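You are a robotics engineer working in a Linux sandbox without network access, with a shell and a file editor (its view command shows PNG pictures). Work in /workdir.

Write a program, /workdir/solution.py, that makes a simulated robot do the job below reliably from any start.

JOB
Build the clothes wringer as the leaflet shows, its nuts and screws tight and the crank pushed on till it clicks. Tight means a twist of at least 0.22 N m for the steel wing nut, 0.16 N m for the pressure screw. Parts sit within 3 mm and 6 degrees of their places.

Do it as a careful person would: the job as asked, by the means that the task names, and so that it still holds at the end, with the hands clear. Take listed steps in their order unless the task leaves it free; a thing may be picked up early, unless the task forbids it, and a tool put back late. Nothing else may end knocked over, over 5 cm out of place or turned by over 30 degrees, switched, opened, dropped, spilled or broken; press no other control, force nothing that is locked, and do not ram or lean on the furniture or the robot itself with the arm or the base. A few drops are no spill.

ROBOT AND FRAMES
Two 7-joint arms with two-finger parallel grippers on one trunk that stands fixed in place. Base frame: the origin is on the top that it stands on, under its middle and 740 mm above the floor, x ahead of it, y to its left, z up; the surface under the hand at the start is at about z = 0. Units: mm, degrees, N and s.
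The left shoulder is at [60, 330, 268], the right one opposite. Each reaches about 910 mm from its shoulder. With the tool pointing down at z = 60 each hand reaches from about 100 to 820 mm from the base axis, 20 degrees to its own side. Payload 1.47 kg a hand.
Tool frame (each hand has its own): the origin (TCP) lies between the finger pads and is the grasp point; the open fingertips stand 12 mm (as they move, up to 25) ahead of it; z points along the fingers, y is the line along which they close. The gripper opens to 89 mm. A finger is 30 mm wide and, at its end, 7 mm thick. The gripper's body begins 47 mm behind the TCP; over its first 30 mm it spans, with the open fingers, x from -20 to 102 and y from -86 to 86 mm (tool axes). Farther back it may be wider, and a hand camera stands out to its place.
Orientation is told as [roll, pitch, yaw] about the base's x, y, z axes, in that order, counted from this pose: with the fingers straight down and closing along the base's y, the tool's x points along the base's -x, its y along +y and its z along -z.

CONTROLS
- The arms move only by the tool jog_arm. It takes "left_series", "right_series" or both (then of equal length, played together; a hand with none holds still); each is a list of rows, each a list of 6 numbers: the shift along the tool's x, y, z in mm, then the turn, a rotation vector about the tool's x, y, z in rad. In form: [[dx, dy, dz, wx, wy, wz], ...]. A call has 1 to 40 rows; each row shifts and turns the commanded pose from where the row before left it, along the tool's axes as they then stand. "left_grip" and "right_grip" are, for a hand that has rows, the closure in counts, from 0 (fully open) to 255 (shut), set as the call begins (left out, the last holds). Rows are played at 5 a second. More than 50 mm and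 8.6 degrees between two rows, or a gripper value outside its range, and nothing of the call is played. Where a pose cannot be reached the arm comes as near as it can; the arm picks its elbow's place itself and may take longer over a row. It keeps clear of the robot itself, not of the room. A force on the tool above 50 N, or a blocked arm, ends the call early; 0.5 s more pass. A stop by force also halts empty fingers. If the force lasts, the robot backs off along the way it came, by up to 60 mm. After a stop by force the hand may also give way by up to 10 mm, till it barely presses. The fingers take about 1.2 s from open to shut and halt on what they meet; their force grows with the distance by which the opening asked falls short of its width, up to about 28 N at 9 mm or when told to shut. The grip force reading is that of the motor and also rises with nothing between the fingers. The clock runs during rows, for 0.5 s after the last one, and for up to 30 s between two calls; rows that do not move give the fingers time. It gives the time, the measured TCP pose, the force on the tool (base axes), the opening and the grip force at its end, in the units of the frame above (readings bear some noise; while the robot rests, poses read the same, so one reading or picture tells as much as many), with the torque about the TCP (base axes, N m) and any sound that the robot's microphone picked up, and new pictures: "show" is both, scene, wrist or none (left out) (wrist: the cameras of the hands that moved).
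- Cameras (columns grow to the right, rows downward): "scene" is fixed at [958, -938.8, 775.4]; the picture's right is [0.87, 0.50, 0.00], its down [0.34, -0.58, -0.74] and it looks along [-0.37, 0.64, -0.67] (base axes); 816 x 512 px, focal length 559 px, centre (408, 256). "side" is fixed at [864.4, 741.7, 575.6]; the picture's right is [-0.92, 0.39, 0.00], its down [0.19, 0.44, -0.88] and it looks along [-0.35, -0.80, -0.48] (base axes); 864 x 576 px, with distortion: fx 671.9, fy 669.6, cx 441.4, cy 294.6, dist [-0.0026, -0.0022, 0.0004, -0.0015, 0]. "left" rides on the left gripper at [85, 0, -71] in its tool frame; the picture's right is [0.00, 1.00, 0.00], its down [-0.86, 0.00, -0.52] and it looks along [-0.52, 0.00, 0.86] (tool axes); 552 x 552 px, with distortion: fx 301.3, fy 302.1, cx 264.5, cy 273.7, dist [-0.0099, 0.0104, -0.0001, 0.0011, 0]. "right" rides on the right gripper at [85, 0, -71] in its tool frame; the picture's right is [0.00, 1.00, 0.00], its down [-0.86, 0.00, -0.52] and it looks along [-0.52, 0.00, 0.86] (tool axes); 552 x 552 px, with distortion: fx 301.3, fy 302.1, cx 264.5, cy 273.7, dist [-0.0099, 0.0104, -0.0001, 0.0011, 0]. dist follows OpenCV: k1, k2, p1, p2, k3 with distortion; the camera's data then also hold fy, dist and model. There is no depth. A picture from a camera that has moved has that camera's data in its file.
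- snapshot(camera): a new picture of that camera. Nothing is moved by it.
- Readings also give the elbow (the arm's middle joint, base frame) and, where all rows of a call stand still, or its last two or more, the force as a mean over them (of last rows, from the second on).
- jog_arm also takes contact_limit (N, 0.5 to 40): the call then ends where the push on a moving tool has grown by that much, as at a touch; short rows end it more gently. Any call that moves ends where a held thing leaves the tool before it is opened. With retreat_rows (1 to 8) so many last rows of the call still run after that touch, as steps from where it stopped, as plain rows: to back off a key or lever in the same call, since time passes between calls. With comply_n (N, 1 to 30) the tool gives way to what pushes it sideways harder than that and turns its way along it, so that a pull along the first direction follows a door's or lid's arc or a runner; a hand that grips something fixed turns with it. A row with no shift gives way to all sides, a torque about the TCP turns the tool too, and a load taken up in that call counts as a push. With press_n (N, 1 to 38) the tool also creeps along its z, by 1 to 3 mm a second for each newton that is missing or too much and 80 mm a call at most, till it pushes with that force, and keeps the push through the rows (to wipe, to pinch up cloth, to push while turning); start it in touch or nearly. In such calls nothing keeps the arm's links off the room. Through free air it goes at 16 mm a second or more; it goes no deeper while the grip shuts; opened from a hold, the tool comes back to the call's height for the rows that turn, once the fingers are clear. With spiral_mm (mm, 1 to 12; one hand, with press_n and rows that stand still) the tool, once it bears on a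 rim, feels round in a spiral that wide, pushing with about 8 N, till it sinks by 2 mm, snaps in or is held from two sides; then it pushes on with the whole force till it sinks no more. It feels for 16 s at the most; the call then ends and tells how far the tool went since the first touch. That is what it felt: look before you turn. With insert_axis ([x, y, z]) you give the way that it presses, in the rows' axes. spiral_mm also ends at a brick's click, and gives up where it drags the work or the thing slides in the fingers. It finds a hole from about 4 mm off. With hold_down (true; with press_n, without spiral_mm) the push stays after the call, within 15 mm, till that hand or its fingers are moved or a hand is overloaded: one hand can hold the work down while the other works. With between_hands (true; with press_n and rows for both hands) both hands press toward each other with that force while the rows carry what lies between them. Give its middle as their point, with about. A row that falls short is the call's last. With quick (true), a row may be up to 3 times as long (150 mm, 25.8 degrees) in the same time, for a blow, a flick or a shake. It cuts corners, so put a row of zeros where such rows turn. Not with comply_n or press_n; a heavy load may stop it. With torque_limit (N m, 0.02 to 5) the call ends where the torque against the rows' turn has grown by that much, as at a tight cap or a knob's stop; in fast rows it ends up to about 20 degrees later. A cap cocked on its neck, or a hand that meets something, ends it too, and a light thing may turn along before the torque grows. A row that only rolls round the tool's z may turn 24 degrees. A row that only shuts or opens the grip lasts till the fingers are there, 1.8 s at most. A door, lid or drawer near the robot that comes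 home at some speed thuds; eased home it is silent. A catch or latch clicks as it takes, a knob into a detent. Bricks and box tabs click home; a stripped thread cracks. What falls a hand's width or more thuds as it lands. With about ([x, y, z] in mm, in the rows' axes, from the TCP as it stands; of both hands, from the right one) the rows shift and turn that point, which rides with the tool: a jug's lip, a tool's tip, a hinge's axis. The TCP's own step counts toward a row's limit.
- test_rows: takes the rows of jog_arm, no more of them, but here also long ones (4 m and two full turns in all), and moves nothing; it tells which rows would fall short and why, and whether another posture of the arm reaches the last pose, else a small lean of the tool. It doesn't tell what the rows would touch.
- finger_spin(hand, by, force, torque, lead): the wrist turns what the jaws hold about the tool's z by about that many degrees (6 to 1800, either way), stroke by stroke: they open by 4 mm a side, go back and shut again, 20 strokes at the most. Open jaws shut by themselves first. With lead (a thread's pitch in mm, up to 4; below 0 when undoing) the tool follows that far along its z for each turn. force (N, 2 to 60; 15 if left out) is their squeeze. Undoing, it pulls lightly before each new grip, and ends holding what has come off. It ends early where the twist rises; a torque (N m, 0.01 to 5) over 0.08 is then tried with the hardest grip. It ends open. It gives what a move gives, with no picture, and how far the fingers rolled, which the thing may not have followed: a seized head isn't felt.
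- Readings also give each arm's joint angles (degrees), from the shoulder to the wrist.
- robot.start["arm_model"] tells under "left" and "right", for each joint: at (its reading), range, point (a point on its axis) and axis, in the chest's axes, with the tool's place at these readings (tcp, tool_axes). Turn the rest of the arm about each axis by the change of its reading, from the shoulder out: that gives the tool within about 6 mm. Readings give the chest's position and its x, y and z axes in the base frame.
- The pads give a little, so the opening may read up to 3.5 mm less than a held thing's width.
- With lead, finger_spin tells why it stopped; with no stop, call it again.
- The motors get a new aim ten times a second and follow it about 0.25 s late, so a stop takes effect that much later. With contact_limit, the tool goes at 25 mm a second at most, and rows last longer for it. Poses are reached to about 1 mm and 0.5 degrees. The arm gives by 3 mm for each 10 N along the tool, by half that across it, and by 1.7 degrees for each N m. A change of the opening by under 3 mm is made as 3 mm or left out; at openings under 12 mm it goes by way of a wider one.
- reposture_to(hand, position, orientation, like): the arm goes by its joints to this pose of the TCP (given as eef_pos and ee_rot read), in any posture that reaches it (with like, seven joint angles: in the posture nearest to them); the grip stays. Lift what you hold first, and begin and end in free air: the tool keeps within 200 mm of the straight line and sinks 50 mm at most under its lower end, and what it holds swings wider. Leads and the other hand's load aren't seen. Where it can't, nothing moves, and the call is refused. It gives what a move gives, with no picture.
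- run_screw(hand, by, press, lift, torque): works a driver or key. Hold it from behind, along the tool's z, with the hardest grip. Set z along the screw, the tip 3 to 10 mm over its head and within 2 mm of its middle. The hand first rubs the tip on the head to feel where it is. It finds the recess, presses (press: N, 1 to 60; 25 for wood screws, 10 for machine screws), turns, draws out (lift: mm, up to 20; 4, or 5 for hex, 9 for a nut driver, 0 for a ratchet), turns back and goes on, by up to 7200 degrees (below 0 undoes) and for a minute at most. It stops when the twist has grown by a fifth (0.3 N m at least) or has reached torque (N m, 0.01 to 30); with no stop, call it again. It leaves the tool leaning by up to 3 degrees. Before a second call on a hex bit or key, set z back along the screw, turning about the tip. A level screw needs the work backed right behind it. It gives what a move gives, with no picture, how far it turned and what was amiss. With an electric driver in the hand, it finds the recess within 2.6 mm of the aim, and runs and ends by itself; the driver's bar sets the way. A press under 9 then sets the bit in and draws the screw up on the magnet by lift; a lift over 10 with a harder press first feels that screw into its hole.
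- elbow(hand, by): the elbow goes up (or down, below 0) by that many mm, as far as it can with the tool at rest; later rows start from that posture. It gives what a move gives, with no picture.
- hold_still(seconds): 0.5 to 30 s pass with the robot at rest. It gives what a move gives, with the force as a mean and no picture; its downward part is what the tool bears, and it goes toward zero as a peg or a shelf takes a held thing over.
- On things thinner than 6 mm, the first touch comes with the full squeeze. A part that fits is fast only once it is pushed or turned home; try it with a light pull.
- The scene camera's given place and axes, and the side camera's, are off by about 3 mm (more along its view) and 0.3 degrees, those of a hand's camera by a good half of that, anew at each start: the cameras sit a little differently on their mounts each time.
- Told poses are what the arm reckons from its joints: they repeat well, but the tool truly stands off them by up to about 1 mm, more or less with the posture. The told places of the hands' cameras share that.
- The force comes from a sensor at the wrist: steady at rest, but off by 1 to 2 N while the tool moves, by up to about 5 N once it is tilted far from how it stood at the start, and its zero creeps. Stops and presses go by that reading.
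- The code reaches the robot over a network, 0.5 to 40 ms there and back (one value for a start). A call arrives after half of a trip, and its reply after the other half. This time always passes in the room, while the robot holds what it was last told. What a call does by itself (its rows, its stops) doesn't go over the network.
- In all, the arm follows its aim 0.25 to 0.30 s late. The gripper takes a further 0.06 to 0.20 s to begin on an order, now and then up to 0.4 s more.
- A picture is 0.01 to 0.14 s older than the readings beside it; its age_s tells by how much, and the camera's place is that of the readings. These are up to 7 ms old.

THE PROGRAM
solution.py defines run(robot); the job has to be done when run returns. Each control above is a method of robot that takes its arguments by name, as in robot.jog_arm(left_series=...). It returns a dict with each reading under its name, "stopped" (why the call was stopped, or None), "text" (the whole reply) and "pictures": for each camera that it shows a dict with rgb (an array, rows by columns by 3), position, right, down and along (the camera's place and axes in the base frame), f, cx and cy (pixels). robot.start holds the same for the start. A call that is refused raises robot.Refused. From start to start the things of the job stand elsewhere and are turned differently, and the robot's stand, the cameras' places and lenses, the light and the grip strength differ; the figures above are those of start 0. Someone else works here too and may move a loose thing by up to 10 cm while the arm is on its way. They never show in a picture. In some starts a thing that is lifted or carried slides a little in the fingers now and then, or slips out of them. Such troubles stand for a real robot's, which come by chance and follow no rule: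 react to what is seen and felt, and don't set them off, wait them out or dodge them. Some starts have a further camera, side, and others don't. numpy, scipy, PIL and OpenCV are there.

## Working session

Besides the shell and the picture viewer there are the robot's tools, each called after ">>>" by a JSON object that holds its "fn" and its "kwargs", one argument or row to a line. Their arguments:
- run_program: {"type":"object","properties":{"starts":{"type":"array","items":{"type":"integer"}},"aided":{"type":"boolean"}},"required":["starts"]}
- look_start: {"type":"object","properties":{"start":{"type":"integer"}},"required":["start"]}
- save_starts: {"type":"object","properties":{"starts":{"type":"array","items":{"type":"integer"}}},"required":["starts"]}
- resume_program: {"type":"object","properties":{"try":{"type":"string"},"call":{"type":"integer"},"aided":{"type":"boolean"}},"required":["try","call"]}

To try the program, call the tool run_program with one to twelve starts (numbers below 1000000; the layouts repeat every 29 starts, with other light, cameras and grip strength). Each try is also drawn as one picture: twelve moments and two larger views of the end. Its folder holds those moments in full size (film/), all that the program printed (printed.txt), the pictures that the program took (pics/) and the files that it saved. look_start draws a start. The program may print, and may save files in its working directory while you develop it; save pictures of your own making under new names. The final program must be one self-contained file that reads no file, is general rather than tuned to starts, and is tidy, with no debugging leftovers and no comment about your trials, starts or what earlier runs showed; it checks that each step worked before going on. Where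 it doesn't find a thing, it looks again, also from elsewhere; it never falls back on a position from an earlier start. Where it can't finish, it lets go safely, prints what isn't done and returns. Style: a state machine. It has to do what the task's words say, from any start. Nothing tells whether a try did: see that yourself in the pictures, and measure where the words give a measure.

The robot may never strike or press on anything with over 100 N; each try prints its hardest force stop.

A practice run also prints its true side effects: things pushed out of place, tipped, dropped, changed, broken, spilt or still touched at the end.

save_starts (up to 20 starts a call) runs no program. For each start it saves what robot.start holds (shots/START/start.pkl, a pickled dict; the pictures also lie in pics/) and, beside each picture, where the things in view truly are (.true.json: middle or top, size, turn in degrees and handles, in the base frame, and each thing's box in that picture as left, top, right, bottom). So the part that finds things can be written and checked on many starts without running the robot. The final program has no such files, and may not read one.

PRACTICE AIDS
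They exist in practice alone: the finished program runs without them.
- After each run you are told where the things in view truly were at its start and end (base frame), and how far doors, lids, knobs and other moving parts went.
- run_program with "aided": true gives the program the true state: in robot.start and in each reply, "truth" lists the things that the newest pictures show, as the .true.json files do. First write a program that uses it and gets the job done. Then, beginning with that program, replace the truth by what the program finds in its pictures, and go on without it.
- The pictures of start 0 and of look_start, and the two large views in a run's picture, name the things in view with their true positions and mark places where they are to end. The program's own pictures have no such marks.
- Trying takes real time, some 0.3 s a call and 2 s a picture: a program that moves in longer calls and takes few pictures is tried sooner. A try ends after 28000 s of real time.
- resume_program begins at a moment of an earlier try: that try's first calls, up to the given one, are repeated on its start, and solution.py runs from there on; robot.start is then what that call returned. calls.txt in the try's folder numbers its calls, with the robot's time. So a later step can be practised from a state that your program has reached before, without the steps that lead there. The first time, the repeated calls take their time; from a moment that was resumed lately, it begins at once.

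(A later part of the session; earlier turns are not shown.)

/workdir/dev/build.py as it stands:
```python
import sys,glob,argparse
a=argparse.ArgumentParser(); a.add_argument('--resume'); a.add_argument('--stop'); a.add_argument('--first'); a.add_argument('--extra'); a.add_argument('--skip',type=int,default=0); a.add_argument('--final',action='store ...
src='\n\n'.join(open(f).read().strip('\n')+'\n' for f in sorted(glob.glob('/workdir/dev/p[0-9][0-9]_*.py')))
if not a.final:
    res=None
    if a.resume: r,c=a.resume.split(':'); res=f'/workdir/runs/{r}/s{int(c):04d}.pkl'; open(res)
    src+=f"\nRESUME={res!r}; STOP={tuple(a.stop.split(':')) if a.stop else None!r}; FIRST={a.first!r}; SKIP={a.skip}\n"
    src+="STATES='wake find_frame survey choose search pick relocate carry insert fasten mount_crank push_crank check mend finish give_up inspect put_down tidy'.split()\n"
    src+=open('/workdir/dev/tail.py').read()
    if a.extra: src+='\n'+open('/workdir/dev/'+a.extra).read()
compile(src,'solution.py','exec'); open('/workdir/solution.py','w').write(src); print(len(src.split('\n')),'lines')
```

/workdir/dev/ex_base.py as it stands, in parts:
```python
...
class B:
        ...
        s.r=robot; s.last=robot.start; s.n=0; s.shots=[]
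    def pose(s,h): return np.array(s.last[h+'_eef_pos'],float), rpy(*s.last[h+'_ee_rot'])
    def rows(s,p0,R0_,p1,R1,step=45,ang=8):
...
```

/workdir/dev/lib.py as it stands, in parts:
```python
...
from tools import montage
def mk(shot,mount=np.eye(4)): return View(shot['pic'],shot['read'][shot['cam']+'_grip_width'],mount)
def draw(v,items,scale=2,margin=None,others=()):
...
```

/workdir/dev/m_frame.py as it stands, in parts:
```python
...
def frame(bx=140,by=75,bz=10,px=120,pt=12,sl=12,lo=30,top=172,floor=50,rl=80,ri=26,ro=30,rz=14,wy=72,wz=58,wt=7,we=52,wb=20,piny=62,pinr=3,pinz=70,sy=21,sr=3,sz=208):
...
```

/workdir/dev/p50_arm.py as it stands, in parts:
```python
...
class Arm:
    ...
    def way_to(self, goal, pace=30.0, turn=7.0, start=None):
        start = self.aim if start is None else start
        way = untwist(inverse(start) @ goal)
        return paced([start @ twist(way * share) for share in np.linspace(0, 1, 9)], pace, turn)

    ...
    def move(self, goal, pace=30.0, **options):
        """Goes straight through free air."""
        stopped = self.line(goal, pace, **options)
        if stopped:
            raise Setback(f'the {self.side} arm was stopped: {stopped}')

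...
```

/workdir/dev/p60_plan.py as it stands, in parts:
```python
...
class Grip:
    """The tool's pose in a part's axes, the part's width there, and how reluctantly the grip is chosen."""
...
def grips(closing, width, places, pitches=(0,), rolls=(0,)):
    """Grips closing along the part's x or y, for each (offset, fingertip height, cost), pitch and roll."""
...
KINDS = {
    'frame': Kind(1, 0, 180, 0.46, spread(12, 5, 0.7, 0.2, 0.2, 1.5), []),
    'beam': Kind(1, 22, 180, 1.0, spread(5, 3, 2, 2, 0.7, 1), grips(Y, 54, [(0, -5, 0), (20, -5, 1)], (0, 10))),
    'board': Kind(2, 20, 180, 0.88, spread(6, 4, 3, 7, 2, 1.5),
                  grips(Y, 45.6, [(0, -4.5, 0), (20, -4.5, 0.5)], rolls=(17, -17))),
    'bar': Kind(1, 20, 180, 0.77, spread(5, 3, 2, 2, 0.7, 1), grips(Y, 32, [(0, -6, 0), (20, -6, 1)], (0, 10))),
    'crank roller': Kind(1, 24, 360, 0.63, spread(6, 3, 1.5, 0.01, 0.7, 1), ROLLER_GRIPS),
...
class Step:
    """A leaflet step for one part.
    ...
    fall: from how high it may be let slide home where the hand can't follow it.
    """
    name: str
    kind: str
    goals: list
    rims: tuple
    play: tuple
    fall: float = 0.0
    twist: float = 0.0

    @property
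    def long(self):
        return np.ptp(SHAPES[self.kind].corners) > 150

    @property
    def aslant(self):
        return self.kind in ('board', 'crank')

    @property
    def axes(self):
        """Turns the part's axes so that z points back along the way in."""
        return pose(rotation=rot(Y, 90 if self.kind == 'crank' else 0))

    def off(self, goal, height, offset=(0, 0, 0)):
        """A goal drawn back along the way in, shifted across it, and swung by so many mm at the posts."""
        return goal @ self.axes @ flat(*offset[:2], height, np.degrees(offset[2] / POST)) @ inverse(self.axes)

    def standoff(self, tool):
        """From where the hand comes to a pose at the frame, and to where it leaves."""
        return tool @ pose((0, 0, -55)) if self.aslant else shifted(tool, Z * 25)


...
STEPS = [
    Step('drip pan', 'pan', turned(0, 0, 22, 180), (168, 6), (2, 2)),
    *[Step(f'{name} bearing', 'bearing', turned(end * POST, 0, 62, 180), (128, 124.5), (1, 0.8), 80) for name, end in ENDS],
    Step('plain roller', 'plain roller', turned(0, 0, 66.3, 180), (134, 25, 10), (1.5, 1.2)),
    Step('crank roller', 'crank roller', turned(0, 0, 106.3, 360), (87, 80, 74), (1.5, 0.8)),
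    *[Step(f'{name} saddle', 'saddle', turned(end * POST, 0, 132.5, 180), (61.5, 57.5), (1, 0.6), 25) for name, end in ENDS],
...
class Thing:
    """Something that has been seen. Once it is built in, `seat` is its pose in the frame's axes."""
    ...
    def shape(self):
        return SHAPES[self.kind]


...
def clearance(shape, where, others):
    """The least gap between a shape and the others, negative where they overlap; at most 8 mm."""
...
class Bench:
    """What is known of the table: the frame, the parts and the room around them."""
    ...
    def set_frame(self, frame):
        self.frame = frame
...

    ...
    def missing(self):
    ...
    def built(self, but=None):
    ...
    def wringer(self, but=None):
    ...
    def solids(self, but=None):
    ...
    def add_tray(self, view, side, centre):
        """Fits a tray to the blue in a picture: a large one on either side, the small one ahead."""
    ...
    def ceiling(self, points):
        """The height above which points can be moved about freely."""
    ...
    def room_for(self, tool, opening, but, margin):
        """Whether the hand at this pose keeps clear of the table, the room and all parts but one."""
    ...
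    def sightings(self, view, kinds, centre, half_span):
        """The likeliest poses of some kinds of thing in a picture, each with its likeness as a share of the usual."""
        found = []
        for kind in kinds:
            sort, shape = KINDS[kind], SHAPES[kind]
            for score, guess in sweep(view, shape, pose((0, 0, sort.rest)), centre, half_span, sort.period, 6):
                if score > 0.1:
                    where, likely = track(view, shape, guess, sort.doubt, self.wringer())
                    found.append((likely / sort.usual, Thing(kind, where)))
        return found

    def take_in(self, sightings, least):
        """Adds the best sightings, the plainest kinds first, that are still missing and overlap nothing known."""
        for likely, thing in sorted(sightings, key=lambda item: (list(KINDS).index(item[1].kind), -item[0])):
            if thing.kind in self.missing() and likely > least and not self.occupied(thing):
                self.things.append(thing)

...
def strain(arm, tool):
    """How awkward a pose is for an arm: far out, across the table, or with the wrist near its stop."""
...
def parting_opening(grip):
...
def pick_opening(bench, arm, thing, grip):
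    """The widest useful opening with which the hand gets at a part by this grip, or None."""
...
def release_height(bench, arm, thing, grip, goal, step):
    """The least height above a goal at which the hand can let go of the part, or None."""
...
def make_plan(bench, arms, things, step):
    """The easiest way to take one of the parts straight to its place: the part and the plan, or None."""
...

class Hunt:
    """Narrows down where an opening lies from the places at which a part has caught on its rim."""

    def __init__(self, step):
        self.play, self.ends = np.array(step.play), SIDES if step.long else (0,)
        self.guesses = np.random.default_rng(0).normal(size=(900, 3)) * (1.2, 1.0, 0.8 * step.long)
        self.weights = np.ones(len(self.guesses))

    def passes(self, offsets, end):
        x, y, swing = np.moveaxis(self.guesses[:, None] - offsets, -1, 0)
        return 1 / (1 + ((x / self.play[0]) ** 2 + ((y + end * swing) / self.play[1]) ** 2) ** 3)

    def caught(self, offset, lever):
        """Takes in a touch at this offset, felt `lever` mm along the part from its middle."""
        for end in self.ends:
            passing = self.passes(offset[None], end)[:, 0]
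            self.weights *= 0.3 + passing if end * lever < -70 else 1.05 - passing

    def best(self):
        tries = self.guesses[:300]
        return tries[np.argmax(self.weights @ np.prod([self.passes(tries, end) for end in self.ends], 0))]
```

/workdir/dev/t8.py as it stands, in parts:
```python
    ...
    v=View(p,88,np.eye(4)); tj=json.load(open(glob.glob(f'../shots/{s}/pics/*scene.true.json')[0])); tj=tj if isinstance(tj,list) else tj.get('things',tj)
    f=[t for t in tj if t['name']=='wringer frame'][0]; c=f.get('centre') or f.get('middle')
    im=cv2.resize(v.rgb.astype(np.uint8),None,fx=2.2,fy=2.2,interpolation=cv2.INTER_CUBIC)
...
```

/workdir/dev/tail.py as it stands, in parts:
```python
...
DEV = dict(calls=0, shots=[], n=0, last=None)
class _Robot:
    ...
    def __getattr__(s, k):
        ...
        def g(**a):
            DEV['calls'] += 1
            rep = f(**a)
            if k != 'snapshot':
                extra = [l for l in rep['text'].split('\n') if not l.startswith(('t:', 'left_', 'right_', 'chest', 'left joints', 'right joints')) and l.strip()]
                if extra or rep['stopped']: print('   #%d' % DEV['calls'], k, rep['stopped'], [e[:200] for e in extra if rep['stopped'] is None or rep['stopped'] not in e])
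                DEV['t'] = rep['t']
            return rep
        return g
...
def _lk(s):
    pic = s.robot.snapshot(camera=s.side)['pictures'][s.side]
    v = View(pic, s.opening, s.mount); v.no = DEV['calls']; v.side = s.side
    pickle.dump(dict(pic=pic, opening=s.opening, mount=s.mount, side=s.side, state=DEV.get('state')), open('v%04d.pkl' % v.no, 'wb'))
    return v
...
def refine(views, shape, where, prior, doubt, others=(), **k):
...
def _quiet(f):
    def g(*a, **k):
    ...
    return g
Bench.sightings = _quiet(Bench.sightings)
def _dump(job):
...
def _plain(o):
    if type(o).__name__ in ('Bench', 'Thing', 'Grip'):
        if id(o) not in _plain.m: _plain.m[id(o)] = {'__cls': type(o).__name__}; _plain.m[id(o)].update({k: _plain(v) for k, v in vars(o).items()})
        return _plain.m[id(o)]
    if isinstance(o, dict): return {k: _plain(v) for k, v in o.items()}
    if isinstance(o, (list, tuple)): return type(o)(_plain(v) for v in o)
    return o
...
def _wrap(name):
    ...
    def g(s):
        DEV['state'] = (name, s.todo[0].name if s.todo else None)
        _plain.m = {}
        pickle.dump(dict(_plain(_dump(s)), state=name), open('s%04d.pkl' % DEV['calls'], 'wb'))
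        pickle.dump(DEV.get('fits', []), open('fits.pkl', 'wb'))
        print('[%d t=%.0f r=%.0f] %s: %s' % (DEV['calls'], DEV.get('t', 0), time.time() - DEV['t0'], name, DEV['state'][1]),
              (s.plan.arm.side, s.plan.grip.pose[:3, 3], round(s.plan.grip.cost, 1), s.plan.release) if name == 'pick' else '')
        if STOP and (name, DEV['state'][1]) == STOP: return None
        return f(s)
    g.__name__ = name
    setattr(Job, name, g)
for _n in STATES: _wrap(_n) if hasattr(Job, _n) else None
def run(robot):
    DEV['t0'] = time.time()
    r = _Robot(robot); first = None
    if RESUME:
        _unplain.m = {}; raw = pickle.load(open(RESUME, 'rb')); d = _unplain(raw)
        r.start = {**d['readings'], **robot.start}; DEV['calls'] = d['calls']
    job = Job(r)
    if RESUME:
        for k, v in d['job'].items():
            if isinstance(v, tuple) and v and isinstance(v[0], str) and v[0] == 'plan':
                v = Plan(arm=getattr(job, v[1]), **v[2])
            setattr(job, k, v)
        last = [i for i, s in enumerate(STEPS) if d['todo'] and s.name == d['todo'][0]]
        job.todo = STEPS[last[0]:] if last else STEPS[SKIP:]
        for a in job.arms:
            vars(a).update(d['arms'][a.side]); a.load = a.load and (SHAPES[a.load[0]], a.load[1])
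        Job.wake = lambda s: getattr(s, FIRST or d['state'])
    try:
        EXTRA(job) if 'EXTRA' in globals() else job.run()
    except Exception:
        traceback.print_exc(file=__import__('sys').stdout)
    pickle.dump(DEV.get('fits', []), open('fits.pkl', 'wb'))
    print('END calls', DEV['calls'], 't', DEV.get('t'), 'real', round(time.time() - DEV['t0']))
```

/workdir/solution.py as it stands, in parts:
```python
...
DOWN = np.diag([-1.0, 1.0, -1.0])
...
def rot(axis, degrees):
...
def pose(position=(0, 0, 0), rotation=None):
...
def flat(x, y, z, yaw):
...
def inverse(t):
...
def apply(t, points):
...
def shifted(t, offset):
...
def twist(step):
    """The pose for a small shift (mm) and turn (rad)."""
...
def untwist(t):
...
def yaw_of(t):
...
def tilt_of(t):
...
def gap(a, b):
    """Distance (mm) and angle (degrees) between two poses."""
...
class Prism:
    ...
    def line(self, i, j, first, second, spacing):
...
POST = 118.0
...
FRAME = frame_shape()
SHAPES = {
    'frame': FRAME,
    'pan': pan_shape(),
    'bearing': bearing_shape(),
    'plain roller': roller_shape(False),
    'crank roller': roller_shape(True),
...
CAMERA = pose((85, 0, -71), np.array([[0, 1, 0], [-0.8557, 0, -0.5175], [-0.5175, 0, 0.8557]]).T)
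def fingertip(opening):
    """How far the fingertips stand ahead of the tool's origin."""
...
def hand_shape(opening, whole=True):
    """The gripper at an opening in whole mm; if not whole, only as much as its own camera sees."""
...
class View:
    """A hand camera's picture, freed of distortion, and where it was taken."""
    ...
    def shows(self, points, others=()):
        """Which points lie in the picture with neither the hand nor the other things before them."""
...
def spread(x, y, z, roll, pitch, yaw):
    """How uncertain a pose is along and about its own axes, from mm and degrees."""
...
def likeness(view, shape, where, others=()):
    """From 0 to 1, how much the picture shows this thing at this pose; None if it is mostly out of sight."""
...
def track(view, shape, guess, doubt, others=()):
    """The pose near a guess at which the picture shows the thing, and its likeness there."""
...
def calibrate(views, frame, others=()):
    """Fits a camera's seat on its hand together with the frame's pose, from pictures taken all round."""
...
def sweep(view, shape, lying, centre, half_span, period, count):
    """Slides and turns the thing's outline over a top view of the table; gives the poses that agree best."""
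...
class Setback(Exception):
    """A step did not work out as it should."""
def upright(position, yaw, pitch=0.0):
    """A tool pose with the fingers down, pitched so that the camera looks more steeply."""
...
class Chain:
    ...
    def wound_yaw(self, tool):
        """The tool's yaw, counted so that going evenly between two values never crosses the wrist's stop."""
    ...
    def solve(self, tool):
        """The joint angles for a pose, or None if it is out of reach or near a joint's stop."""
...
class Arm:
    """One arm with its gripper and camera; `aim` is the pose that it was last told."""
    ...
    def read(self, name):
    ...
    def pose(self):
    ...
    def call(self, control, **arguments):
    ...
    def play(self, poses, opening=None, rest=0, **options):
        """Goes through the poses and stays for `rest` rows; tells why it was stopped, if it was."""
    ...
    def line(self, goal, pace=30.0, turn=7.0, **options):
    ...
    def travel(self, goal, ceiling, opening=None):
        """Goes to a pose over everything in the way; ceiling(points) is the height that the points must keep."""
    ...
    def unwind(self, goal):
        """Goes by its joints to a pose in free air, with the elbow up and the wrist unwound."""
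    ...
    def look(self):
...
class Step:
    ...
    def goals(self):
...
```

```bash
cd /workdir/dev; python - <<'E'
s=open('p60_plan.py').read()
s=s.replace("grips(Y, 45.6, [(0, -4.5, 0), (20, -4.5, 0.5)], rolls=(17, -17))),","grips(Y, 45.6, [(0, -4.5, 0), (20, -4.5, 0.5)], rolls=(17, -17))\n                  + grips(Y, 44, [(0, -3, 1), (25, -3, 1.5), (45, -3, 2.5)])),")
s=s.replace("""    twist: float = 0.0

""","""    twist: float = 0.0
    lasting: bool = True

""",1)
s=s.replace("return self.kind in ('board', 'crank')","return self.lasting and self.kind in ('board', 'crank')")
s=s.replace("90 if self.kind == 'crank' else 0","90 if self.lasting and self.kind == 'crank' else 0")
s=s.replace('''class Hunt:''','''def resting_places(bench, kind):
    """Where a part can be laid down to be taken anew: a board on a tray's ribs, the others on the table."""
    if kind == 'board':
        places = [tray @ flat(0, 100, 20, 0) for side, tray in bench.trays.items() if side]
    else:
        x, y, _ = bench.frame[:3, 3]
        long = np.ptp(SHAPES[kind].corners) > 150
        places = [flat(x - 165, y - (210 if long else 110), -SHAPES[kind].low[2], yaw) for yaw in ((90,) if long else (0, 90))]
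    return [place @ flat(0, 0, 0, yaw) for place in places for yaw in (0, 180)]


def make_detour(bench, arms, things, step):
    """A step that lays one of the parts down where it can be taken to its place, with the part and the plan."""
    for thing in things:
        now, places = thing.pose, []
        for thing.pose in resting_places(bench, thing.kind):
            if clearance(thing.shape, thing.pose, bench.solids(thing)) > 4 and make_plan(bench, arms, [thing], step):
                places.append(inverse(bench.frame) @ thing.pose)
        thing.pose = now
        detour = Step(step.name, step.kind, places, (2,), (5, 5), lasting=False)
        found = places and make_plan(bench, arms, [thing], detour)
        if found:
            return detour, *found
    return None


class Hunt:''')
open('p60_plan.py','w').write(s)
E
cat > p70_job.py <<'E'
# ---------------------------------------------------------------- the job

class Job:
    """The state machine. Each state is a method that returns the next state."""

    def __init__(self, robot):
        self.robot, readings = robot, dict(robot.start)
        self.left, self.right = self.arms = [Arm(robot, side, readings) for side in ('left', 'right')]
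        self.bench, self.todo = None, list(STEPS)
        self.step = self.thing = self.plan = self.way_out = self.last_seen = None
        self.setbacks = self.searches = 0

    @property
    def arm(self):
        return self.plan.arm

    def run(self):
        state = self.wake
        while state:
            try:
                state = state()
            except (Setback, self.robot.Refused) as trouble:
                print(f'{self.todo[0].name}: {trouble}')
                self.setbacks += 1
                state = self.recover if self.setbacks < 5 else None

    # ---- getting about

    def home(self, arm):
        return upright((330, 280, 400), 180) if arm is self.left else upright((400, -600, 380), 150)

    def go(self, arm, goal, opening=None):
        """Takes a hand to a pose, with the other arm out of its way."""
        other = self.right if arm is self.left else self.left
        if gap(other.pose, self.home(other))[0] > 20:
            other.travel(self.home(other), self.bench.ceiling)
        arm.travel(goal, self.bench.ceiling, opening)

    def look_at(self, spot, distance, choice=0):
        """A picture of a spot from above, by the handiest arm; other choices look from other sides."""
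        options = []
        for arm, yaw in itertools.product(self.arms, range(0, 360, 90)):
            tool = upright((0, 0, 0), yaw, 14)
            tool = shifted(tool, spot - apply(tool @ CAMERA, (0, -0.15 * distance, distance)))
            skin = apply(tool, hand_shape(89).skin)
            tool = shifted(tool, Z * max(0.0, np.max(self.bench.ceiling(skin) - skin[:, 2])))
            if arm.chain.solve(tool) is not None:
                options.append((strain(arm, tool) + gap(arm.pose, tool)[0] / 600, arm, tool))
        if not options:
            raise Setback('no hand can look there')
        _, arm, tool = sorted(options, key=lambda option: option[0])[choice % len(options)]
        self.go(arm, tool, 89)
        return arm.look()

    # ---- looking round

    def wake(self):
        for arm in (self.right, self.left):
            arm.move(shifted(arm.aim, Z * (390 - arm.aim[2, 3])), pace=45)
        self.left.unwind(self.home(self.left))
        self.right.unwind(upright((480, -150, 350), 180, 6))
        return self.find_frame

    def find_frame(self):
        view, sort = self.right.look(), KINDS['frame']
        guesses = sweep(view, FRAME, np.eye(4), (470, view.pose[1, 3]), 230, sort.period, 4)
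        where, likely = max((track(view, FRAME, guess, sort.doubt) for _, guess in guesses), key=lambda found: found[1])
        self.bench = Bench(where if where[1, 0] > 0 else where @ flat(0, 0, 0, 180))
        return self.survey

    def tray_spot(self, side):
        return self.bench.frame[:3, 3] + ((60, side * 330, 0) if side else (165, 0, 0))

    def survey(self):
        x, y, _ = self.bench.frame[:3, 3]
        sightings = []
        for arm, side, trays in ((self.left, 1, (1,)), (self.right, -1, (0, -1))):
            views = []
            for yaw in (180 + side * 90, 180, 180 - side * 150):
                self.go(arm, upright((x, y + side * 85, 295), yaw, 10))
                views.append(arm.look())
            arm.mount, frame = calibrate(views, self.bench.frame)
            self.bench.set_frame(frame)
            for tray in trays:
                spot = self.tray_spot(tray)
                self.go(arm, upright(spot + (-15, 0, 260 if tray else 240), 180, 14))
                view = arm.look()
                self.bench.add_tray(view, tray, spot[:2])
                sightings += self.bench.sightings(view, self.bench.missing(), spot[:2], 220)
        self.bench.take_in(sightings, 0.6)
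        return self.choose

    def search(self):
        """Looks for a part where it was seen last, then over the trays and the frame, each time from another side."""
        spots = [self.tray_spot(side) for side in (0, -1, 1)] + [self.bench.frame[:3, 3] - (110, 0, 0)]
        if self.last_seen is not None:
            spots.insert(0, self.last_seen * (1, 1, 0))
        turn, index = divmod(self.searches, len(spots))
        if turn == 2:
            raise Setback(f'no {self.step.kind} is to be found')
        self.searches += 1
        view = self.look_at(spots[index], 330 if self.step.long else 260, turn)
        self.bench.review(view)
        self.bench.take_in(self.bench.sightings(view, self.bench.missing(), spots[index][:2], 190), 0.65)
        return self.choose

    # ---- taking a part

    def choose(self):
        if not self.todo:
            return self.finish
        self.step = self.todo[0]
        loose = self.bench.loose(self.step.kind)
        found = make_plan(self.bench, self.arms, loose, self.step)
        if found:
            self.thing, self.plan = found
            return self.approach
        found = make_detour(self.bench, self.arms, loose, self.step)
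        if found:
            self.step, self.thing, self.plan = found
            return self.approach
        return self.search

    def forget(self):
        self.bench.things.remove(self.thing)
        self.last_seen, self.searches, self.thing = self.thing.pose[:3, 3], 0, None

    def approach(self):
        """Comes down to the part in two stages and measures it at each."""
        arm, thing, plan, sort = self.arm, self.thing, self.plan, KINDS[self.thing.kind]
        self.go(arm, shifted(thing.pose @ plan.grip.pose @ pose((0, 0, -30)), Z * 70), plan.opening)
        others, far = self.bench.solids(thing), arm.look()
        guess = thing.pose
        thing.pose, likely = track(far, thing.shape, guess, sort.doubt, others)
        if likely < 0.55 * sort.usual:
            self.forget()
            return self.search
        if not self.bench.room_for(thing.pose @ plan.grip.pose, plan.opening, thing, 0.2):
            raise Setback('there is no room for the fingers')
        self.way_out = arm.aim
        arm.move(thing.pose @ plan.grip.pose @ pose((0, 0, -28)), rest=1)
        near = arm.look()
        thing.pose = refine([far, near], thing.shape, thing.pose, guess, sort.doubt, others)
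        if (likeness(near, thing.shape, thing.pose, others) or likely) < 0.45 * sort.usual:
            self.forget()
            return self.search
        return self.take

    def take(self):
        arm, thing, grip = self.arm, self.thing, self.plan.grip
        tool = thing.pose @ grip.pose
        near = tool @ pose((0, 0, -20))
        if arm.play(arm.way_to(near, 5) + arm.way_to(tool, 3.5, start=near), contact_limit=5):
            raise Setback('the fingers met something beside the part')
        miss = (inverse(arm.pose) @ tool)[:3, 3] * (1, 0, 1)
        arm.grip(0)
        if not -4 < arm.opening - grip.width < 2:
            raise Setback(f'the fingers shut to {arm.opening:.1f} mm')
        arm.load = (thing.shape, pose(miss) @ inverse(grip.pose))
        arm.move(shifted(arm.aim, Z * 32), pace=8)
        self.way_out = None
        return self.carry

    # ---- putting it in

    def aim_for(self, height, offset=(0, 0, 0)):
        return self.bench.frame @ self.step.off(self.plan.goal, height, offset) @ inverse(self.arm.load[1])

    def standing(self):
        """The held part's height on its way in, and its offset from that way."""
        axes = self.step.axes
        where = inverse(self.bench.frame @ self.plan.goal @ axes) @ self.arm.pose @ self.arm.load[1] @ axes
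        return where[2, 3], np.r_[where[:2, 3], np.radians(yaw_of(where)) * POST]

    def compare(self):
        """Measures the held part and the frame in one picture."""
        arm, bench, (shape, held) = self.arm, self.bench, self.arm.load
        view, others = arm.look(), bench.wringer()
        into = np.kron(np.eye(2), self.plan.grip.pose[:3, :3] ** 2)
        usual, slid = (track(view, shape, view.tool @ held, np.sqrt(into @ doubt ** 2), others)
                       for doubt in (spread(0.7, 0.4, 0.7, 0.3, 0.6, 0.2), spread(5, 0.5, 4, 1.5, 5, 0.3)))
        where, likely = slid if slid[1] > usual[1] + 0.08 else usual
        arm.load = (shape, inverse(view.tool) @ where)
        others = [(shape, where)] + bench.built()
        if likeness(view, FRAME, bench.frame, others) is not None:
            bench.set_frame(refine([view], FRAME, bench.frame, bench.frame, spread(1, 1, 0.4, 0.1, 0.1, 0.2), others))

    def carry(self):
        arm, step = self.arm, self.step
        outside = step.standoff(self.aim_for(step.rims[0] + 4))
        if step.long and step.lasting and not step.aslant:
            self.go(arm, shifted(outside, X * 65 + Z * max(0.0, 285 - outside[2, 3])))
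            self.compare()
            self.go(arm, self.aim_for(step.rims[0] + 6))
        else:
            self.go(arm, outside)
            self.compare()
            self.way_out = outside
            arm.move(self.aim_for(step.rims[0] + 5), pace=12, rest=1)
        self.way_out = outside
        self.compare()
        return self.insert

    def descent(self, height, floor):
        """Heights down to the floor, close together where the part passes a rim."""
        while height > floor:
            slow = any(-3.5 < height - rim < 5 for rim in (*self.step.rims, 0))
            height = max(floor, height - (1.0 if slow else 4.0))
            yield height

    def insert(self):
        """Lowers the part along its way in; where it catches on a rim, tries beside that place."""
        arm, step, release = self.arm, self.step, self.plan.release
        hunt, offset, height = Hunt(step), np.zeros(3), step.rims[0] + 3
        floor = step.rims[0] - 6 if step.twist else release or (0 if step.aslant else -4)
        arm.move(self.aim_for(height), pace=4, rest=3)
        free, axes = arm.wrench, (self.bench.frame @ self.plan.goal @ step.axes)[:3, :3]
        for _ in range(25):
            lag = np.clip(self.standing()[1] - offset, -1, 1) * (1, 1, step.long)
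            stopped = arm.play([self.aim_for(h, offset - lag) for h in self.descent(height, floor)], contact_limit=3)
            height, place = self.standing()
            force, torque = (arm.wrench - free).reshape(2, 3) @ axes
            print('    down', 'stop' if stopped else 'free', round(height, 1), place, force, torque)
            if stopped and 'as much as was asked' not in stopped:
                raise Setback(stopped)
            if step.twist and (not stopped or force[2] > 0.7):
                return self.fasten
            if not stopped or height < release + 2.5:
                return self.let_go
            if force[2] > 0.7:
                hunt.caught(place, -1000 * torque[1] / force[2] - arm.load[1][:3, 0] @ arm.load[1][:3, 3])
                offset, height = hunt.best(), height + 2.5
                arm.play([self.aim_for(height, place), self.aim_for(height, offset)], rest=2)
        raise Setback('the part does not go in')

    def fasten(self):
        return self.let_go

    def let_go(self):
        arm, thing = self.arm, self.thing
        thing.pose = arm.pose @ arm.load[1]
        arm.grip(parting_opening(self.plan.grip))
        arm.load = None
        away = self.step.standoff(arm.aim)
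        arm.move(away if self.step.aslant else shifted(away, Z * 20), pace=10, rest=1)
        self.way_out = None
        if not self.step.lasting:
            return self.choose
        return self.press_crank if thing.kind == 'crank' else self.check

    def press_crank(self):
        return self.check

    def check(self):
        bench, thing, goal = self.bench, self.thing, self.plan.goal
        if thing.kind == 'board':
            goal = flat(0, np.sign(goal[1, 3]) * 53.5, 74, 0)
        if self.step.twist or thing.kind == 'crank':
            goal = inverse(bench.frame) @ thing.pose
        view = self.arm.look()
        doubt = spread(1.5, 1.5, 3, 0.01 if 'roller' in thing.kind else 2, 2, 0.01 if thing.kind == 'spring' else 1)
        where, likely = track(view, thing.shape, bench.frame @ goal, doubt, bench.wringer())
        thing.seat = goal
        bench.set_frame(bench.frame)
        self.todo.pop(0)
        self.setbacks, self.searches, self.last_seen = 0, 0, None
        return self.choose

    # ---- trouble, and the end

    def recover(self):
        arm = self.arm
        holding = arm.load and arm.opening > self.plan.grip.width - 4
        if not holding:
            arm.load = None
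            arm.grip(self.plan.opening)
        if self.way_out is not None:
            arm.move(self.way_out, pace=10)
            self.way_out = None
        if holding:
            return self.carry
        if self.thing:
            self.forget()
        return self.search

    def finish(self):
        return None


def run(robot):
    Job(robot).run()
E
python - <<'E'
s=open('/workdir/dev/p60_plan.py').read()
s=s.replace('''    def take_in(self''','''    def review(self, view):
        """Forgets the loose parts that a picture no longer shows where they were."""
        for thing in self.loose():
            others, sort = self.solids(thing), KINDS[thing.kind]
            if np.mean(view.shows(apply(thing.pose, thing.shape.corners))) > 0.9:
                if track(view, thing.shape, thing.pose, sort.doubt, others)[1] < 0.5 * sort.usual:
                    self.things.remove(thing)

    def take_in(self''')
open('/workdir/dev/p60_plan.py','w').write(s)
s=open('/workdir/dev/build.py').read()
s=s.replace("'wake find_frame survey choose search pick relocate carry insert fasten mount_crank push_crank check mend finish give_up inspect put_down tidy'","'wake find_frame survey choose search approach take carry insert fasten tighten let_go press_crank check recover finish give_up inspect put_down'")
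s=s.replace("    src+=open('/workdir/dev/tail.py').read()\n    if a.extra: src+='\\n'+open('/workdir/dev/'+a.extra).read()","    if a.extra: src+='\\n'+open('/workdir/dev/'+a.extra).read()\n    src+=open('/workdir/dev/tail.py').read()")
open('/workdir/dev/build.py','w').write(s)
s=open('/workdir/dev/tail.py').read()
s=s.replace('''                DEV['t'] = rep['t']
''','''                DEV['t'] = rep['t']; DEV['rep'] = rep
                if rep['t'] > globals().get('T_MAX', 1e9): raise SystemError('dev time cap')
            if rep.get('truth'): DEV['truth'] = rep['truth']; DEV['truth_no'] = DEV['calls']
''')
s=s.replace("if extra or rep['stopped']: print('   #%d' % DEV['calls'], k, rep['stopped'], [","if extra or rep['stopped']: print('   #%d' % DEV['calls'], k, (rep['stopped'] or '').replace(\"the force on the tool changed by as much as was asked; the commanded pose now lies on the row's line, as far along as the tool got\", 'CONTACT'), [")
s=s.replace("state=DEV.get('state')), open('v%04d","state=DEV.get('state'), truth=DEV.get('truth') if DEV.get('truth_no') == v.no else None), open('v%04d")
s=s.replace("Bench.sightings = _quiet(Bench.sightings)","""Bench.sightings = _quiet(Bench.sightings); Bench.review = _quiet(Bench.review)
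_travel = Arm.travel
def _tr(s, goal, *a, **k):
    _travel(s, goal, *a, **k); DEV.setdefault('lag', []).append((DEV['calls'], s.side, untwist(inverse(goal) @ s.pose) * [1, 1, 1, 57.3, 57.3, 57.3], bool(s.load)))
Arm.travel = _tr
_NM = {'drip pan': 'pan', 'brass bearing': 'bearing', 'saddle block': 'saddle', 'coil spring': 'spring', 'pressure bar': 'bar', 'top beam': 'beam', 'steel wing nut': 'nut', 'pressure screw': 'screw', 'feed board': 'board', 'wringer frame': 'frame'}
def _truth(job):
    if DEV.get('truth') and job.thing:
        c = [t for t in DEV['truth'] if _NM.get(t['name'], t['name']) == job.thing.kind]
        if c:
            t = min(c, key=lambda t: np.linalg.norm(np.array(t['centre']) - job.thing.pose[:3, 3]))
            f = [t for t in DEV['truth'] if t['name'] == 'wringer frame']
            print('    TRUTH', job.thing.kind, 'in frame', apply(inverse(job.bench.frame), t['centre']).round(1), 'yaw', t.get('yaw'), 'tilt', t.get('tilt'), 'minus mine', (t['centre'] - job.thing.pose[:3, 3]).round(1), 'frame err', f and (f[0]['centre'] - job.bench.frame[:3, 3])[:2].round(1), round(yaw_of(job.bench.frame), 1))""")
s=s.replace("('Bench', 'Thing', 'Grip'):","('Bench', 'Thing', 'Grip', 'Step'):")
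s=s.replace("(s.plan.arm.side, s.plan.grip.pose[:3, 3], round(s.plan.grip.cost, 1), s.plan.release) if name == 'pick' else '')","(s.plan.arm.side, s.plan.grip.pose[:3, 3], round(s.plan.grip.cost, 1), s.plan.opening, s.plan.release, s.step.lasting, round(tilt_of(s.plan.goal))) if name == 'approach' else (s.arm.opening, s.arm.wrench) if name == 'carry' else '')")
s=s.replace("        return f(s)\n","        out = f(s)\n        if name in ('check', 'approach'): _truth(s)\n        return out\n")
s=s.replace("""        last = [i for i, s in enumerate(STEPS) if d['todo'] and s.name == d['todo'][0]]
        job.todo = STEPS[last[0]:] if last else STEPS[SKIP:]
""","""        job.todo = [s for s in STEPS if s.name in d['todo']]
        if job.step and job.step.lasting: job.step = job.todo[0]
""")
s=s.replace("        EXTRA(job) if 'EXTRA' in globals() else job.run()","        if 'EXTRA' in globals(): EXTRA(job)\n        job.run()")
s=s.replace("    print('END calls'","    pickle.dump(DEV.get('lag', []), open('lag.pkl', 'wb'))\n    print('END calls'")
s=s.replace("def run(robot):\n    DEV['t0'] = time.time()","""def run(robot):
    import contextlib
    with open('log.txt', 'w', buffering=1) as log, contextlib.redirect_stdout(log): _run(robot)
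    print(open('log.txt').read().strip().split('\\n')[-1])
def _run(robot):
    DEV['t0'] = time.time()""")
s=s.replace("print('END calls', DEV['calls'],","print('END', DEV.get('state'), 'calls', DEV['calls'],")
open('/workdir/dev/tail.py','w').write(s)
E
cat > x1.py <<'E'
import os
START = int(os.getcwd().split('start')[-1].split('_')[0]) if 'start' in os.getcwd() else 0
SUB = {0: 'pan bearing roller saddle spring bar beam', 1: 'pan bearing roller saddle spring bar beam', 7: 'bearing roller saddle spring bar beam',
       5: 'bearing roller crank', 6: 'bearing roller crank', 10: 'beam nut', 14: 'beam nut', 15: 'beam screw', 8: 'beam screw', 16: 'beam nut', 22: 'board', 23: 'board'}
T_MAX = 520
def EXTRA(job):
    job.todo = [s for s in STEPS if s.kind.split()[-1] in SUB.get(START, SUB[0]).split()]
    if START == 6:
        job.todo[-1].goals = [pose((171, 0, 106.3))]
        KINDS['crank'].grips = [Grip(pose((0, 30, 0)) @ g.pose, g.width, 0) for g in grips(X, 10, [(0, -7, 0)])]
def _st(s, tag):
    a = s.arm; w = inverse(s.bench.frame) @ a.pose
    print('    ', tag, 't %.0f' % DEV['t'], 'tcp', w[:3, 3], 'yaw %.1f' % a.chain.wound_yaw(a.pose), 'w %.1f' % a.opening, a.wrench - s.free0, a.readings.get('sound', ''))
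def _turn(s, deg, pace=22.0):
    a = s.arm; n = max(1, int(np.ceil(abs(deg) / pace)))
    return [a.aim @ pose(rotation=rot(Z, deg * (i + 1) / n)) for i in range(n)]
def _fasten(s):
    a = s.arm; s.free0 = np.zeros(6); _st(s, 'touch')
    a.play([shifted(a.aim, Z * 3)], rest=3); s.free0 = a.wrench; _st(s, 'lifted')
    if START in (16, 8):
        a.play([shifted(a.aim, X * 2.0)], rest=1)
        a.line(shifted(a.aim, -Z * 8), pace=1, contact_limit=3); _st(s, 'off by 2')
        a.play([], rest=3, press_n=6, spiral_mm=3); _st(s, 'spiral')
    else:
        a.play([], rest=5, press_n=5); _st(s, 'pressed')
    if START == 14:
        for i in range(3):
            a.call('finger_spin', hand=a.side, by=720, force=20, torque=0.3, lead=1.5); a.aim = a.pose; _st(s, 'spin'); a.look(); _truth(s)
        return s.let_go
    for k in range(34):
        y0 = a.chain.wound_yaw(a.pose); tight = False
        if k < 1:
            for i in range(4): a.play(_turn(s, 45, 12), press_n=5); _st(s, 'q%d' % i)
        else:
            st = a.play(_turn(s, 180), press_n=4, torque_limit=0.08); _st(s, 'stroke %d' % k)
            while st and y0 - a.chain.wound_yaw(a.pose) < 176:
                a.play(_turn(s, 4), rest=2); _st(s, 'fine')
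                tq = abs((a.wrench - s.free0)[5])
                if tq > (1.0 if START == 10 else 0.34): tight = True; break
                if tq < 0.03: st = a.play(_turn(s, max(1, 180 - (y0 - a.chain.wound_yaw(a.pose))), 10), press_n=4, torque_limit=0.08); _st(s, 'more')
        if tight: break
        if k < 3:
            keep = a.aim; a.play([shifted(keep, Z * 2)], rest=3); _st(s, 'pull'); a.play([keep], rest=1)
        if k in (1, 5): a.look(); _truth(s)
        a.play([a.aim] + _turn(s, -180), 46)
        a.grip(0)
        if k < 4: _st(s, 'regrip')
    return s.let_go
Job.fasten = _fasten
def _press(s):
    b = s.bench; s.thing.seat = inverse(b.frame) @ s.thing.pose
    s.arm.look()
    def pusher(arm, end, x):
        r = rot(Y, end * 20) @ rot(Z, 0 if end < 0 else 180) @ DOWN
        corner = r @ np.array([-15.5, 0, fingertip(0)])
        return b.frame @ pose(np.array([x, 0, 106.3]) - corner, r)
    back, push = pusher(s.right, -1, -137), pusher(s.left, 1, s.thing.seat[0, 3] + 6.3)
    ax = b.frame[:3, 0]
    print('   ik', s.right.chain.solve(back), s.left.chain.solve(push), b.room_for(shifted(back, -ax * 3), 0, None, 0), b.room_for(shifted(push, ax * 3), 0, None, 0))
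    s.go(s.right, shifted(back, -ax * 15), 0)
    s.left.travel(shifted(push, ax * 15), b.ceiling, 0)
    v = s.left.look(); print('   crank', (inverse(b.frame) @ track(v, s.thing.shape, s.thing.pose, spread(4, 1, 1, 8, 2, 2), b.wringer(s.thing))[0]).round(2))
    for a in s.arms: a.play([], rest=3)
    f0 = [a.wrench for a in s.arms]
    def st(tag): print('    ', tag, [(round((inverse(b.frame) @ a.pose)[0, 3], 1), ((a.wrench - f)[:3] @ b.frame[:3, :3]).round(1)) for a, f in zip(s.arms, f0)])
    st('free'); print('   nominal', (inverse(b.frame) @ push)[0, 3], (inverse(b.frame) @ back)[0, 3])
    s.right.line(shifted(s.right.aim, ax * 25), pace=1.5, contact_limit=3); st('backed')
    s.left.line(shifted(s.left.aim, -ax * 30), pace=1.5, contact_limit=3); st('met')
    for i in range(22):
        fl, fr = [abs((a.wrench - f)[:3] @ ax) for a, f in zip(s.arms, f0)]
        if fl > 42: break
        if fl - fr > 2: s.right.play([shifted(s.right.aim, ax * min(2, (fl - fr) * 0.2))])
        s.left.play([shifted(s.left.aim, -ax * 1.5)], rest=2); st('push')
    for i in range(2):
        s.left.move(shifted(s.left.aim, ax * (4 + 12 * i)), pace=3); s.right.move(shifted(s.right.aim, -ax * (4 + 8 * i)), pace=3)
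    v = s.left.look(); print('   crank', (inverse(b.frame) @ track(v, s.thing.shape, shifted(s.thing.pose, -ax * 6), spread(4, 1, 1, 8, 2, 2), b.wringer(s.thing))[0]).round(2))
    s.right.travel(s.home(s.right), b.ceiling); s.left.travel(s.home(s.left), b.ceiling)
    return None
Job.press_crank = _press
E
python build.py --extra x1.py; cat > fake.py <<'E'
"""kinematic dry run with saved pictures only for exceptions in the code"""
import sys,os,pickle,numpy as np
s=int(sys.argv[1]); os.makedirs(f'/tmp/fake_start{s}',exist_ok=True); os.chdir(f'/tmp/fake_start{s}')
G={'__name__':'sol'}; exec(compile(open('/workdir/solution.py').read(),'solution.py','exec'),G); globals().update({k:v for k,v in G.items() if not k.startswith('__')})
d=pickle.load(open(f'/workdir/shots/{s}/start.pkl','rb'))
class R:
    class Refused(Exception): pass
    start=d
    def __init__(s): s.r={k:v for k,v in d.items() if k!='pictures'}; s.p={h:Arm(None,h,d).pose for h in('left','right')}; s.r['t']=0
    def out(s):
        for h,p in s.p.items(): s.r[h+'_eef_pos']=p[:3,3]; s.r[h+'_ee_rot']=Rotation.from_matrix(p[:3,:3]@DOWN).as_euler('xyz',degrees=True)
        return dict(s.r,stopped=None,text='')
    def jog_arm(s,**k):
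        for h in s.p:
            for r in k.get(h+'_series',[]):
                a=np.degrees(np.linalg.norm(r[3:])); assert np.linalg.norm(r[:3])<=50 and (a<=8.6 or a<=24 and np.linalg.norm(r[:5])<1e-4),r
                s.p[h]=s.p[h]@twist(np.array(r)); s.r['t']+=.2
            if h+'_grip' in k:
                w=np.interp(-k[h+'_grip'],[-255,-245,-230,-210,-180,-150,-120,-90,-60,-30,0],(0,3.2,7.6,16,26,36.8,46.8,58,68,78.8,88.8))
                s.r[h+'_grip_width']=w or (JOB[0].plan.grip.width if G['DEV']['state'][0]!='press_crank' else 0)
        s.r['t']+=.5; return s.out()
    def finger_spin(s,**k): return s.out()
    def reposture_to(s,hand,position,orientation,like): s.p[hand]=pose(position,Rotation.from_euler('xyz',orientation,degrees=True).as_matrix()@DOWN); return s.out()
    def snapshot(s,camera):
        c=s.p[camera]@CAMERA; return dict(pictures={camera:dict(d['pictures'][camera],position=c[:3,3],right=c[:3,0],down=c[:3,1],along=c[:3,2])})
JOB=[]
def ff(self):
    JOB.append(self); S=pickle.load(open(f'/workdir/runs/009_start{s}/shots.pkl','rb')); t=[t for t in S[0]['truth0'] if t['name']=='wringer frame'][0]
    F=flat(*t['centre'][:2],0,t['yaw']%180); b=self.bench=Bench(F); sg=[]
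    for i,c in ((2,(520,F[1,3]+330)),(3,(520,F[1,3]-330)),(4,(630,F[1,3]))):
        v=View(S[i]['pic'],88,np.eye(4)); b.add_tray(v,{2:1,3:-1,4:0}[i],c); sg+=b.sightings(v,b.missing(),c,200)
    b.take_in(sg,.6); G['track']=lambda v,sh,g,*a:(g,1.); G['refine']=lambda v,sh,w,*a:w; G['likeness']=lambda *a:1.
    return self.choose
G['Job'].find_frame=ff
G['run'](R())
E
for s in 1 5 6 10 14 22; do python fake.py $s; grep -B2 -A8 Traceback /tmp/fake_start$s/log.txt | tail -8; done; grep -v "down\|choose" /tmp/fake_start22/log.txt | head -30; grep -A4 "ik" /tmp/fake_start5/log.txt
```

```text
1682 lines
END ('finish', None) calls 184 t 286.4999999999941 real 19
END ('search', 'crank') calls 133 t 229.2999999999963 real 18
END ('search', 'crank') calls 118 t 200.9999999999976 real 13
END ('finish', None) calls 282 t 476.8999999999865 real 7
END ('finish', None) calls 68 t 74.70000000000037 real 7
END ('finish', None) calls 38 t 55.00000000000018 real 8
[0 t=0 r=0] wake: near feed board 
[4 t=3 r=8] approach: near feed board ('left', array([ 0.  ,  5.47, 17.88]), 0.0, 59.6, 0.0, True, 14)
[9 t=11 r=8] take: near feed board 
[12 t=15 r=8] carry: near feed board (45.6, array([ 0.  , -0.1 , -0.1 ,  0.02, -0.01,  0.  ]))
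[16 t=22 r=8] insert: near feed board 
[18 t=26 r=8] let_go: near feed board 
[20 t=29 r=8] check: near feed board 
[21 t=29 r=8] approach: far feed board ('right', array([ 0. ,  0. , 20.4]), 1.0, 58.0, 0.0, True, 14)
[26 t=38 r=8] take: far feed board 
[29 t=42 r=8] carry: far feed board (44.0, array([-0.1 ,  0.1 ,  0.1 , -0.01, -0.01,  0.  ]))
[33 t=48 r=8] insert: far feed board 
[35 t=52 r=8] let_go: far feed board 
[37 t=55 r=8] check: far feed board 
[38 t=55 r=8] finish: None 
END ('finish', None) calls 38 t 55.00000000000018 real 8
```

```bash
cd /workdir/dev; python - <<'E'
s=open('x1.py').read()
s=s.replace("[Grip(pose((0, 30, 0)) @ g.pose, g.width, 0) for g in grips(X, 10, [(0, -7, 0)])]","[Grip(pose((0, 38, 0)) @ g.pose, g.width, 0) for g in grips(X, 10, [(0, -7, 0)], (0, 10, 20))]")
s=s.replace("def _st(s, tag):","""_choose = Job.choose
def _ch(s):
    if START in (22, 23) and not s.bench.built():
        s.bench.things += [Thing(t.kind, s.bench.frame @ t.goals[0], t.goals[0]) for t in STEPS if t.kind in ('crank roller', 'bar', 'beam')]
    out = _choose(s)
    if s.todo and s.todo[0].kind == 'crank' and out == s.search:
        b = s.bench; th = b.loose('crank')[0]
        for g in KINDS['crank'].grips:
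            tl = th.pose @ g.pose; h = hand_shape(16)
            print(g.pose[:3, 3], pick_opening(b, s.right, th, g), [(t.kind, round(clearance(h, tl, [(t.shape, t.pose)]), 1)) for t in b.things if clearance(h, tl, [(t.shape, t.pose)]) < 2], [release_height(b, s.right, th, g, goal, s.step) for goal in s.step.goals])
        return None
    return out
Job.choose = _ch
def _st(s, tag):""")
open('x1.py','w').write(s)
E
python build.py --extra x1.py; for s in 5 6 22; do python fake.py $s; done; tail -n 18 /tmp/fake_start5/log.txt | cut -c1-170;  tail -n 12 /tmp/fake_start6/log.txt| cut -c1-170; grep approach /tmp/fake_start22/log.txt
```

```text
1695 lines
END ('choose', 'crank') calls 85 t 136.7000000000007 real 12
END ('press_crank', 'crank') calls 122 t 194.49999999999838 real 11
END ('insert', 'far feed board') calls 455 t 521.7999999999876 real 44
[85 t=137 r=11] choose: crank 
[ 0.   14.72 21.1 ] None [('crank', -1.5)] [None, None, None, None]
[ 0.   45.28 21.1 ] None [] [None, None, None, None]
[ 0.   14.72 21.1 ] None [('crank', -1.5)] [None, 0.0, 0.0, None]
[ 0.   45.28 21.1 ] None [] [None, None, None, None]
[ 0.   14.45 20.51] None [('crank', -1.4)] [None, None, None, None]
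[ 0.   49.55 20.51] None [] [None, None, None, None]
[ 0.   14.45 20.51] None [('crank', -1.4)] [None, None, None, None]
[ 0.   49.55 20.51] None [] [None, None, None, None]
[ 0.   16.45 19.49] None [('crank', -0.6)] [None, None, None, None]
[ 0.   55.55 19.49] None [('crank', -1.8)] [None, None, None, None]
[ 0.   16.45 19.49] None [('crank', -0.6)] [None, None, None, None]
[ 0.   55.55 19.49] None [('crank', -1.8)] [None, None, None, None]
[ 0.   22.45 19.49] None [] [None, None, None, None]
[ 0.   61.55 19.49] None [('crank', -5.6)] [None, None, None, None]
[ 0.   22.45 19.49] None [] [None, None, None, None]
[ 0.   61.55 19.49] None [('crank', -5.6)] [None, None, None, None]
END ('choose', 'crank') calls 85 t 136.7000000000007 real 12
     push [(np.float64(161.1), array([0., 0., 0.])), (np.float64(-149.8), array([0., 0., 0.]))]
     push [(np.float64(159.6), array([0., 0., 0.])), (np.float64(-149.8), array([0., 0., 0.]))]
     push [(np.float64(158.1), array([0., 0., 0.])), (np.float64(-149.8), array([0., 0., 0.]))]
     push [(np.float64(156.6), array([0., 0., 0.])), (np.float64(-149.8), array([0., 0., 0.]))]
     push [(np.float64(155.1), array([0., 0., 0.])), (np.float64(-149.8), array([0., 0., 0.]))]
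     push [(np.float64(153.6), array([0., 0., 0.])), (np.float64(-149.8), array([0., 0., 0.]))]
     push [(np.float64(152.1), array([0., 0., 0.])), (np.float64(-149.8), array([0., 0., 0.]))]
   crank [[  1.   -0.    0.  165. ]
 [  0.    1.   -0.   -0. ]
 [ -0.    0.    1.  106.3]
 [  0.    0.    0.    1. ]]
END ('press_crank', 'crank') calls 122 t 194.49999999999838 real 11
[4 t=3 r=7] approach: near feed board ('left', array([ 0.  ,  5.47, 17.88]), 0.0, 59.6, 0.0, True, 18)
[21 t=29 r=8] approach: far feed board ('right', array([ 0. ,  0. , 20.4]), 1.0, 58.0, 0.0, False, 0)
[37 t=51 r=9] approach: far feed board ('right', array([ 0. ,  0. , 20.4]), 1.0, 54.0, 0.0, False, 0)
[52 t=68 r=11] approach: far feed board ('right', array([ 0. ,  0. , 20.4]), 1.0, 54.0, 0.0, False, 0)
[67 t=85 r=12] approach: far feed board ('right', array([ 0. ,  0. , 20.4]), 1.0, 54.0, 0.0, False, 0)
[82 t=102 r=13] approach: far feed board ('right', array([ 0. ,  0. , 20.4]), 1.0, 54.0, 0.0, False, 0)
[97 t=119 r=14] approach: far feed board ('right', array([ 0. ,  0. , 20.4]), 1.0, 54.0, 0.0, False, 0)
[112 t=136 r=16] approach: far feed board ('right', array([ 0. ,  0. , 20.4]), 1.0, 54.0, 0.0, False, 0)
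[127 t=153 r=17] approach: far feed board ('right', array([ 0. ,  0. , 20.4]), 1.0, 54.0, 0.0, False, 0)
[142 t=169 r=18] approach: far feed board ('right', array([ 0. ,  0. , 20.4]), 1.0, 54.0, 0.0, False, 0)
[157 t=186 r=19] approach: far feed board ('right', array([ 0. ,  0. , 20.4]), 1.0, 54.0, 0.0, False, 0)
[172 t=203 r=21] approach: far feed board ('right', array([ 0. ,  0. , 20.4]), 1.0, 54.0, 0.0, False, 0)
[187 t=220 r=22] approach: far feed board ('right', array([ 0. ,  0. , 20.4]), 1.0, 54.0, 0.0, False, 0)
[202 t=237 r=23] approach: far feed board ('right', array([ 0. ,  0. , 20.4]), 1.0, 54.0, 0.0, False, 0)
[217 t=254 r=24] approach: far feed board ('right', array([ 0. ,  0. , 20.4]), 1.0, 54.0, 0.0, False, 0)
[232 t=271 r=26] approach: far feed board ('right', array([ 0. ,  0. , 20.4]), 1.0, 54.0, 0.0, False, 0)
[247 t=288 r=27] approach: far feed board ('right', array([ 0. ,  0. , 20.4]), 1.0, 54.0, 0.0, False, 0)
[262 t=305 r=28] approach: far feed board ('right', array([ 0. ,  0. , 20.4]), 1.0, 54.0, 0.0, False, 0)
[277 t=322 r=30] approach: far feed board ('right', array([ 0. ,  0. , 20.4]), 1.0, 54.0, 0.0, False, 0)
[292 t=338 r=31] approach: far feed board ('right', array([ 0. ,  0. , 20.4]), 1.0, 54.0, 0.0, False, 0)
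[307 t=355 r=32] approach: far feed board ('right', array([ 0. ,  0. , 20.4]), 1.0, 54.0, 0.0, False, 0)
[322 t=372 r=34] approach: far feed board ('right', array([ 0. ,  0. , 20.4]), 1.0, 54.0, 0.0, False, 0)
[337 t=389 r=35] approach: far feed board ('right', array([ 0. ,  0. , 20.4]), 1.0, 54.0, 0.0, False, 0)
[352 t=406 r=36] approach: far feed board ('right', array([ 0. ,  0. , 20.4]), 1.0, 54.0, 0.0, False, 0)
[367 t=423 r=38] approach: far feed board ('right', array([ 0. ,  0. , 20.4]), 1.0, 54.0, 0.0, False, 0)
[382 t=440 r=39] approach: far feed board ('right', array([ 0. ,  0. , 20.4]), 1.0, 54.0, 0.0, False, 0)
[397 t=457 r=40] approach: far feed board ('right', array([ 0. ,  0. , 20.4]), 1.0, 54.0, 0.0, False, 0)
[412 t=474 r=42] approach: far feed board ('right', array([ 0. ,  0. , 20.4]), 1.0, 54.0, 0.0, False, 0)
[427 t=491 r=43] approach: far feed board ('right', array([ 0. ,  0. , 20.4]), 1.0, 54.0, 0.0, False, 0)
[442 t=507 r=44] approach: far feed board ('right', array([ 0. ,  0. , 20.4]), 1.0, 54.0, 0.0, False, 0)
```

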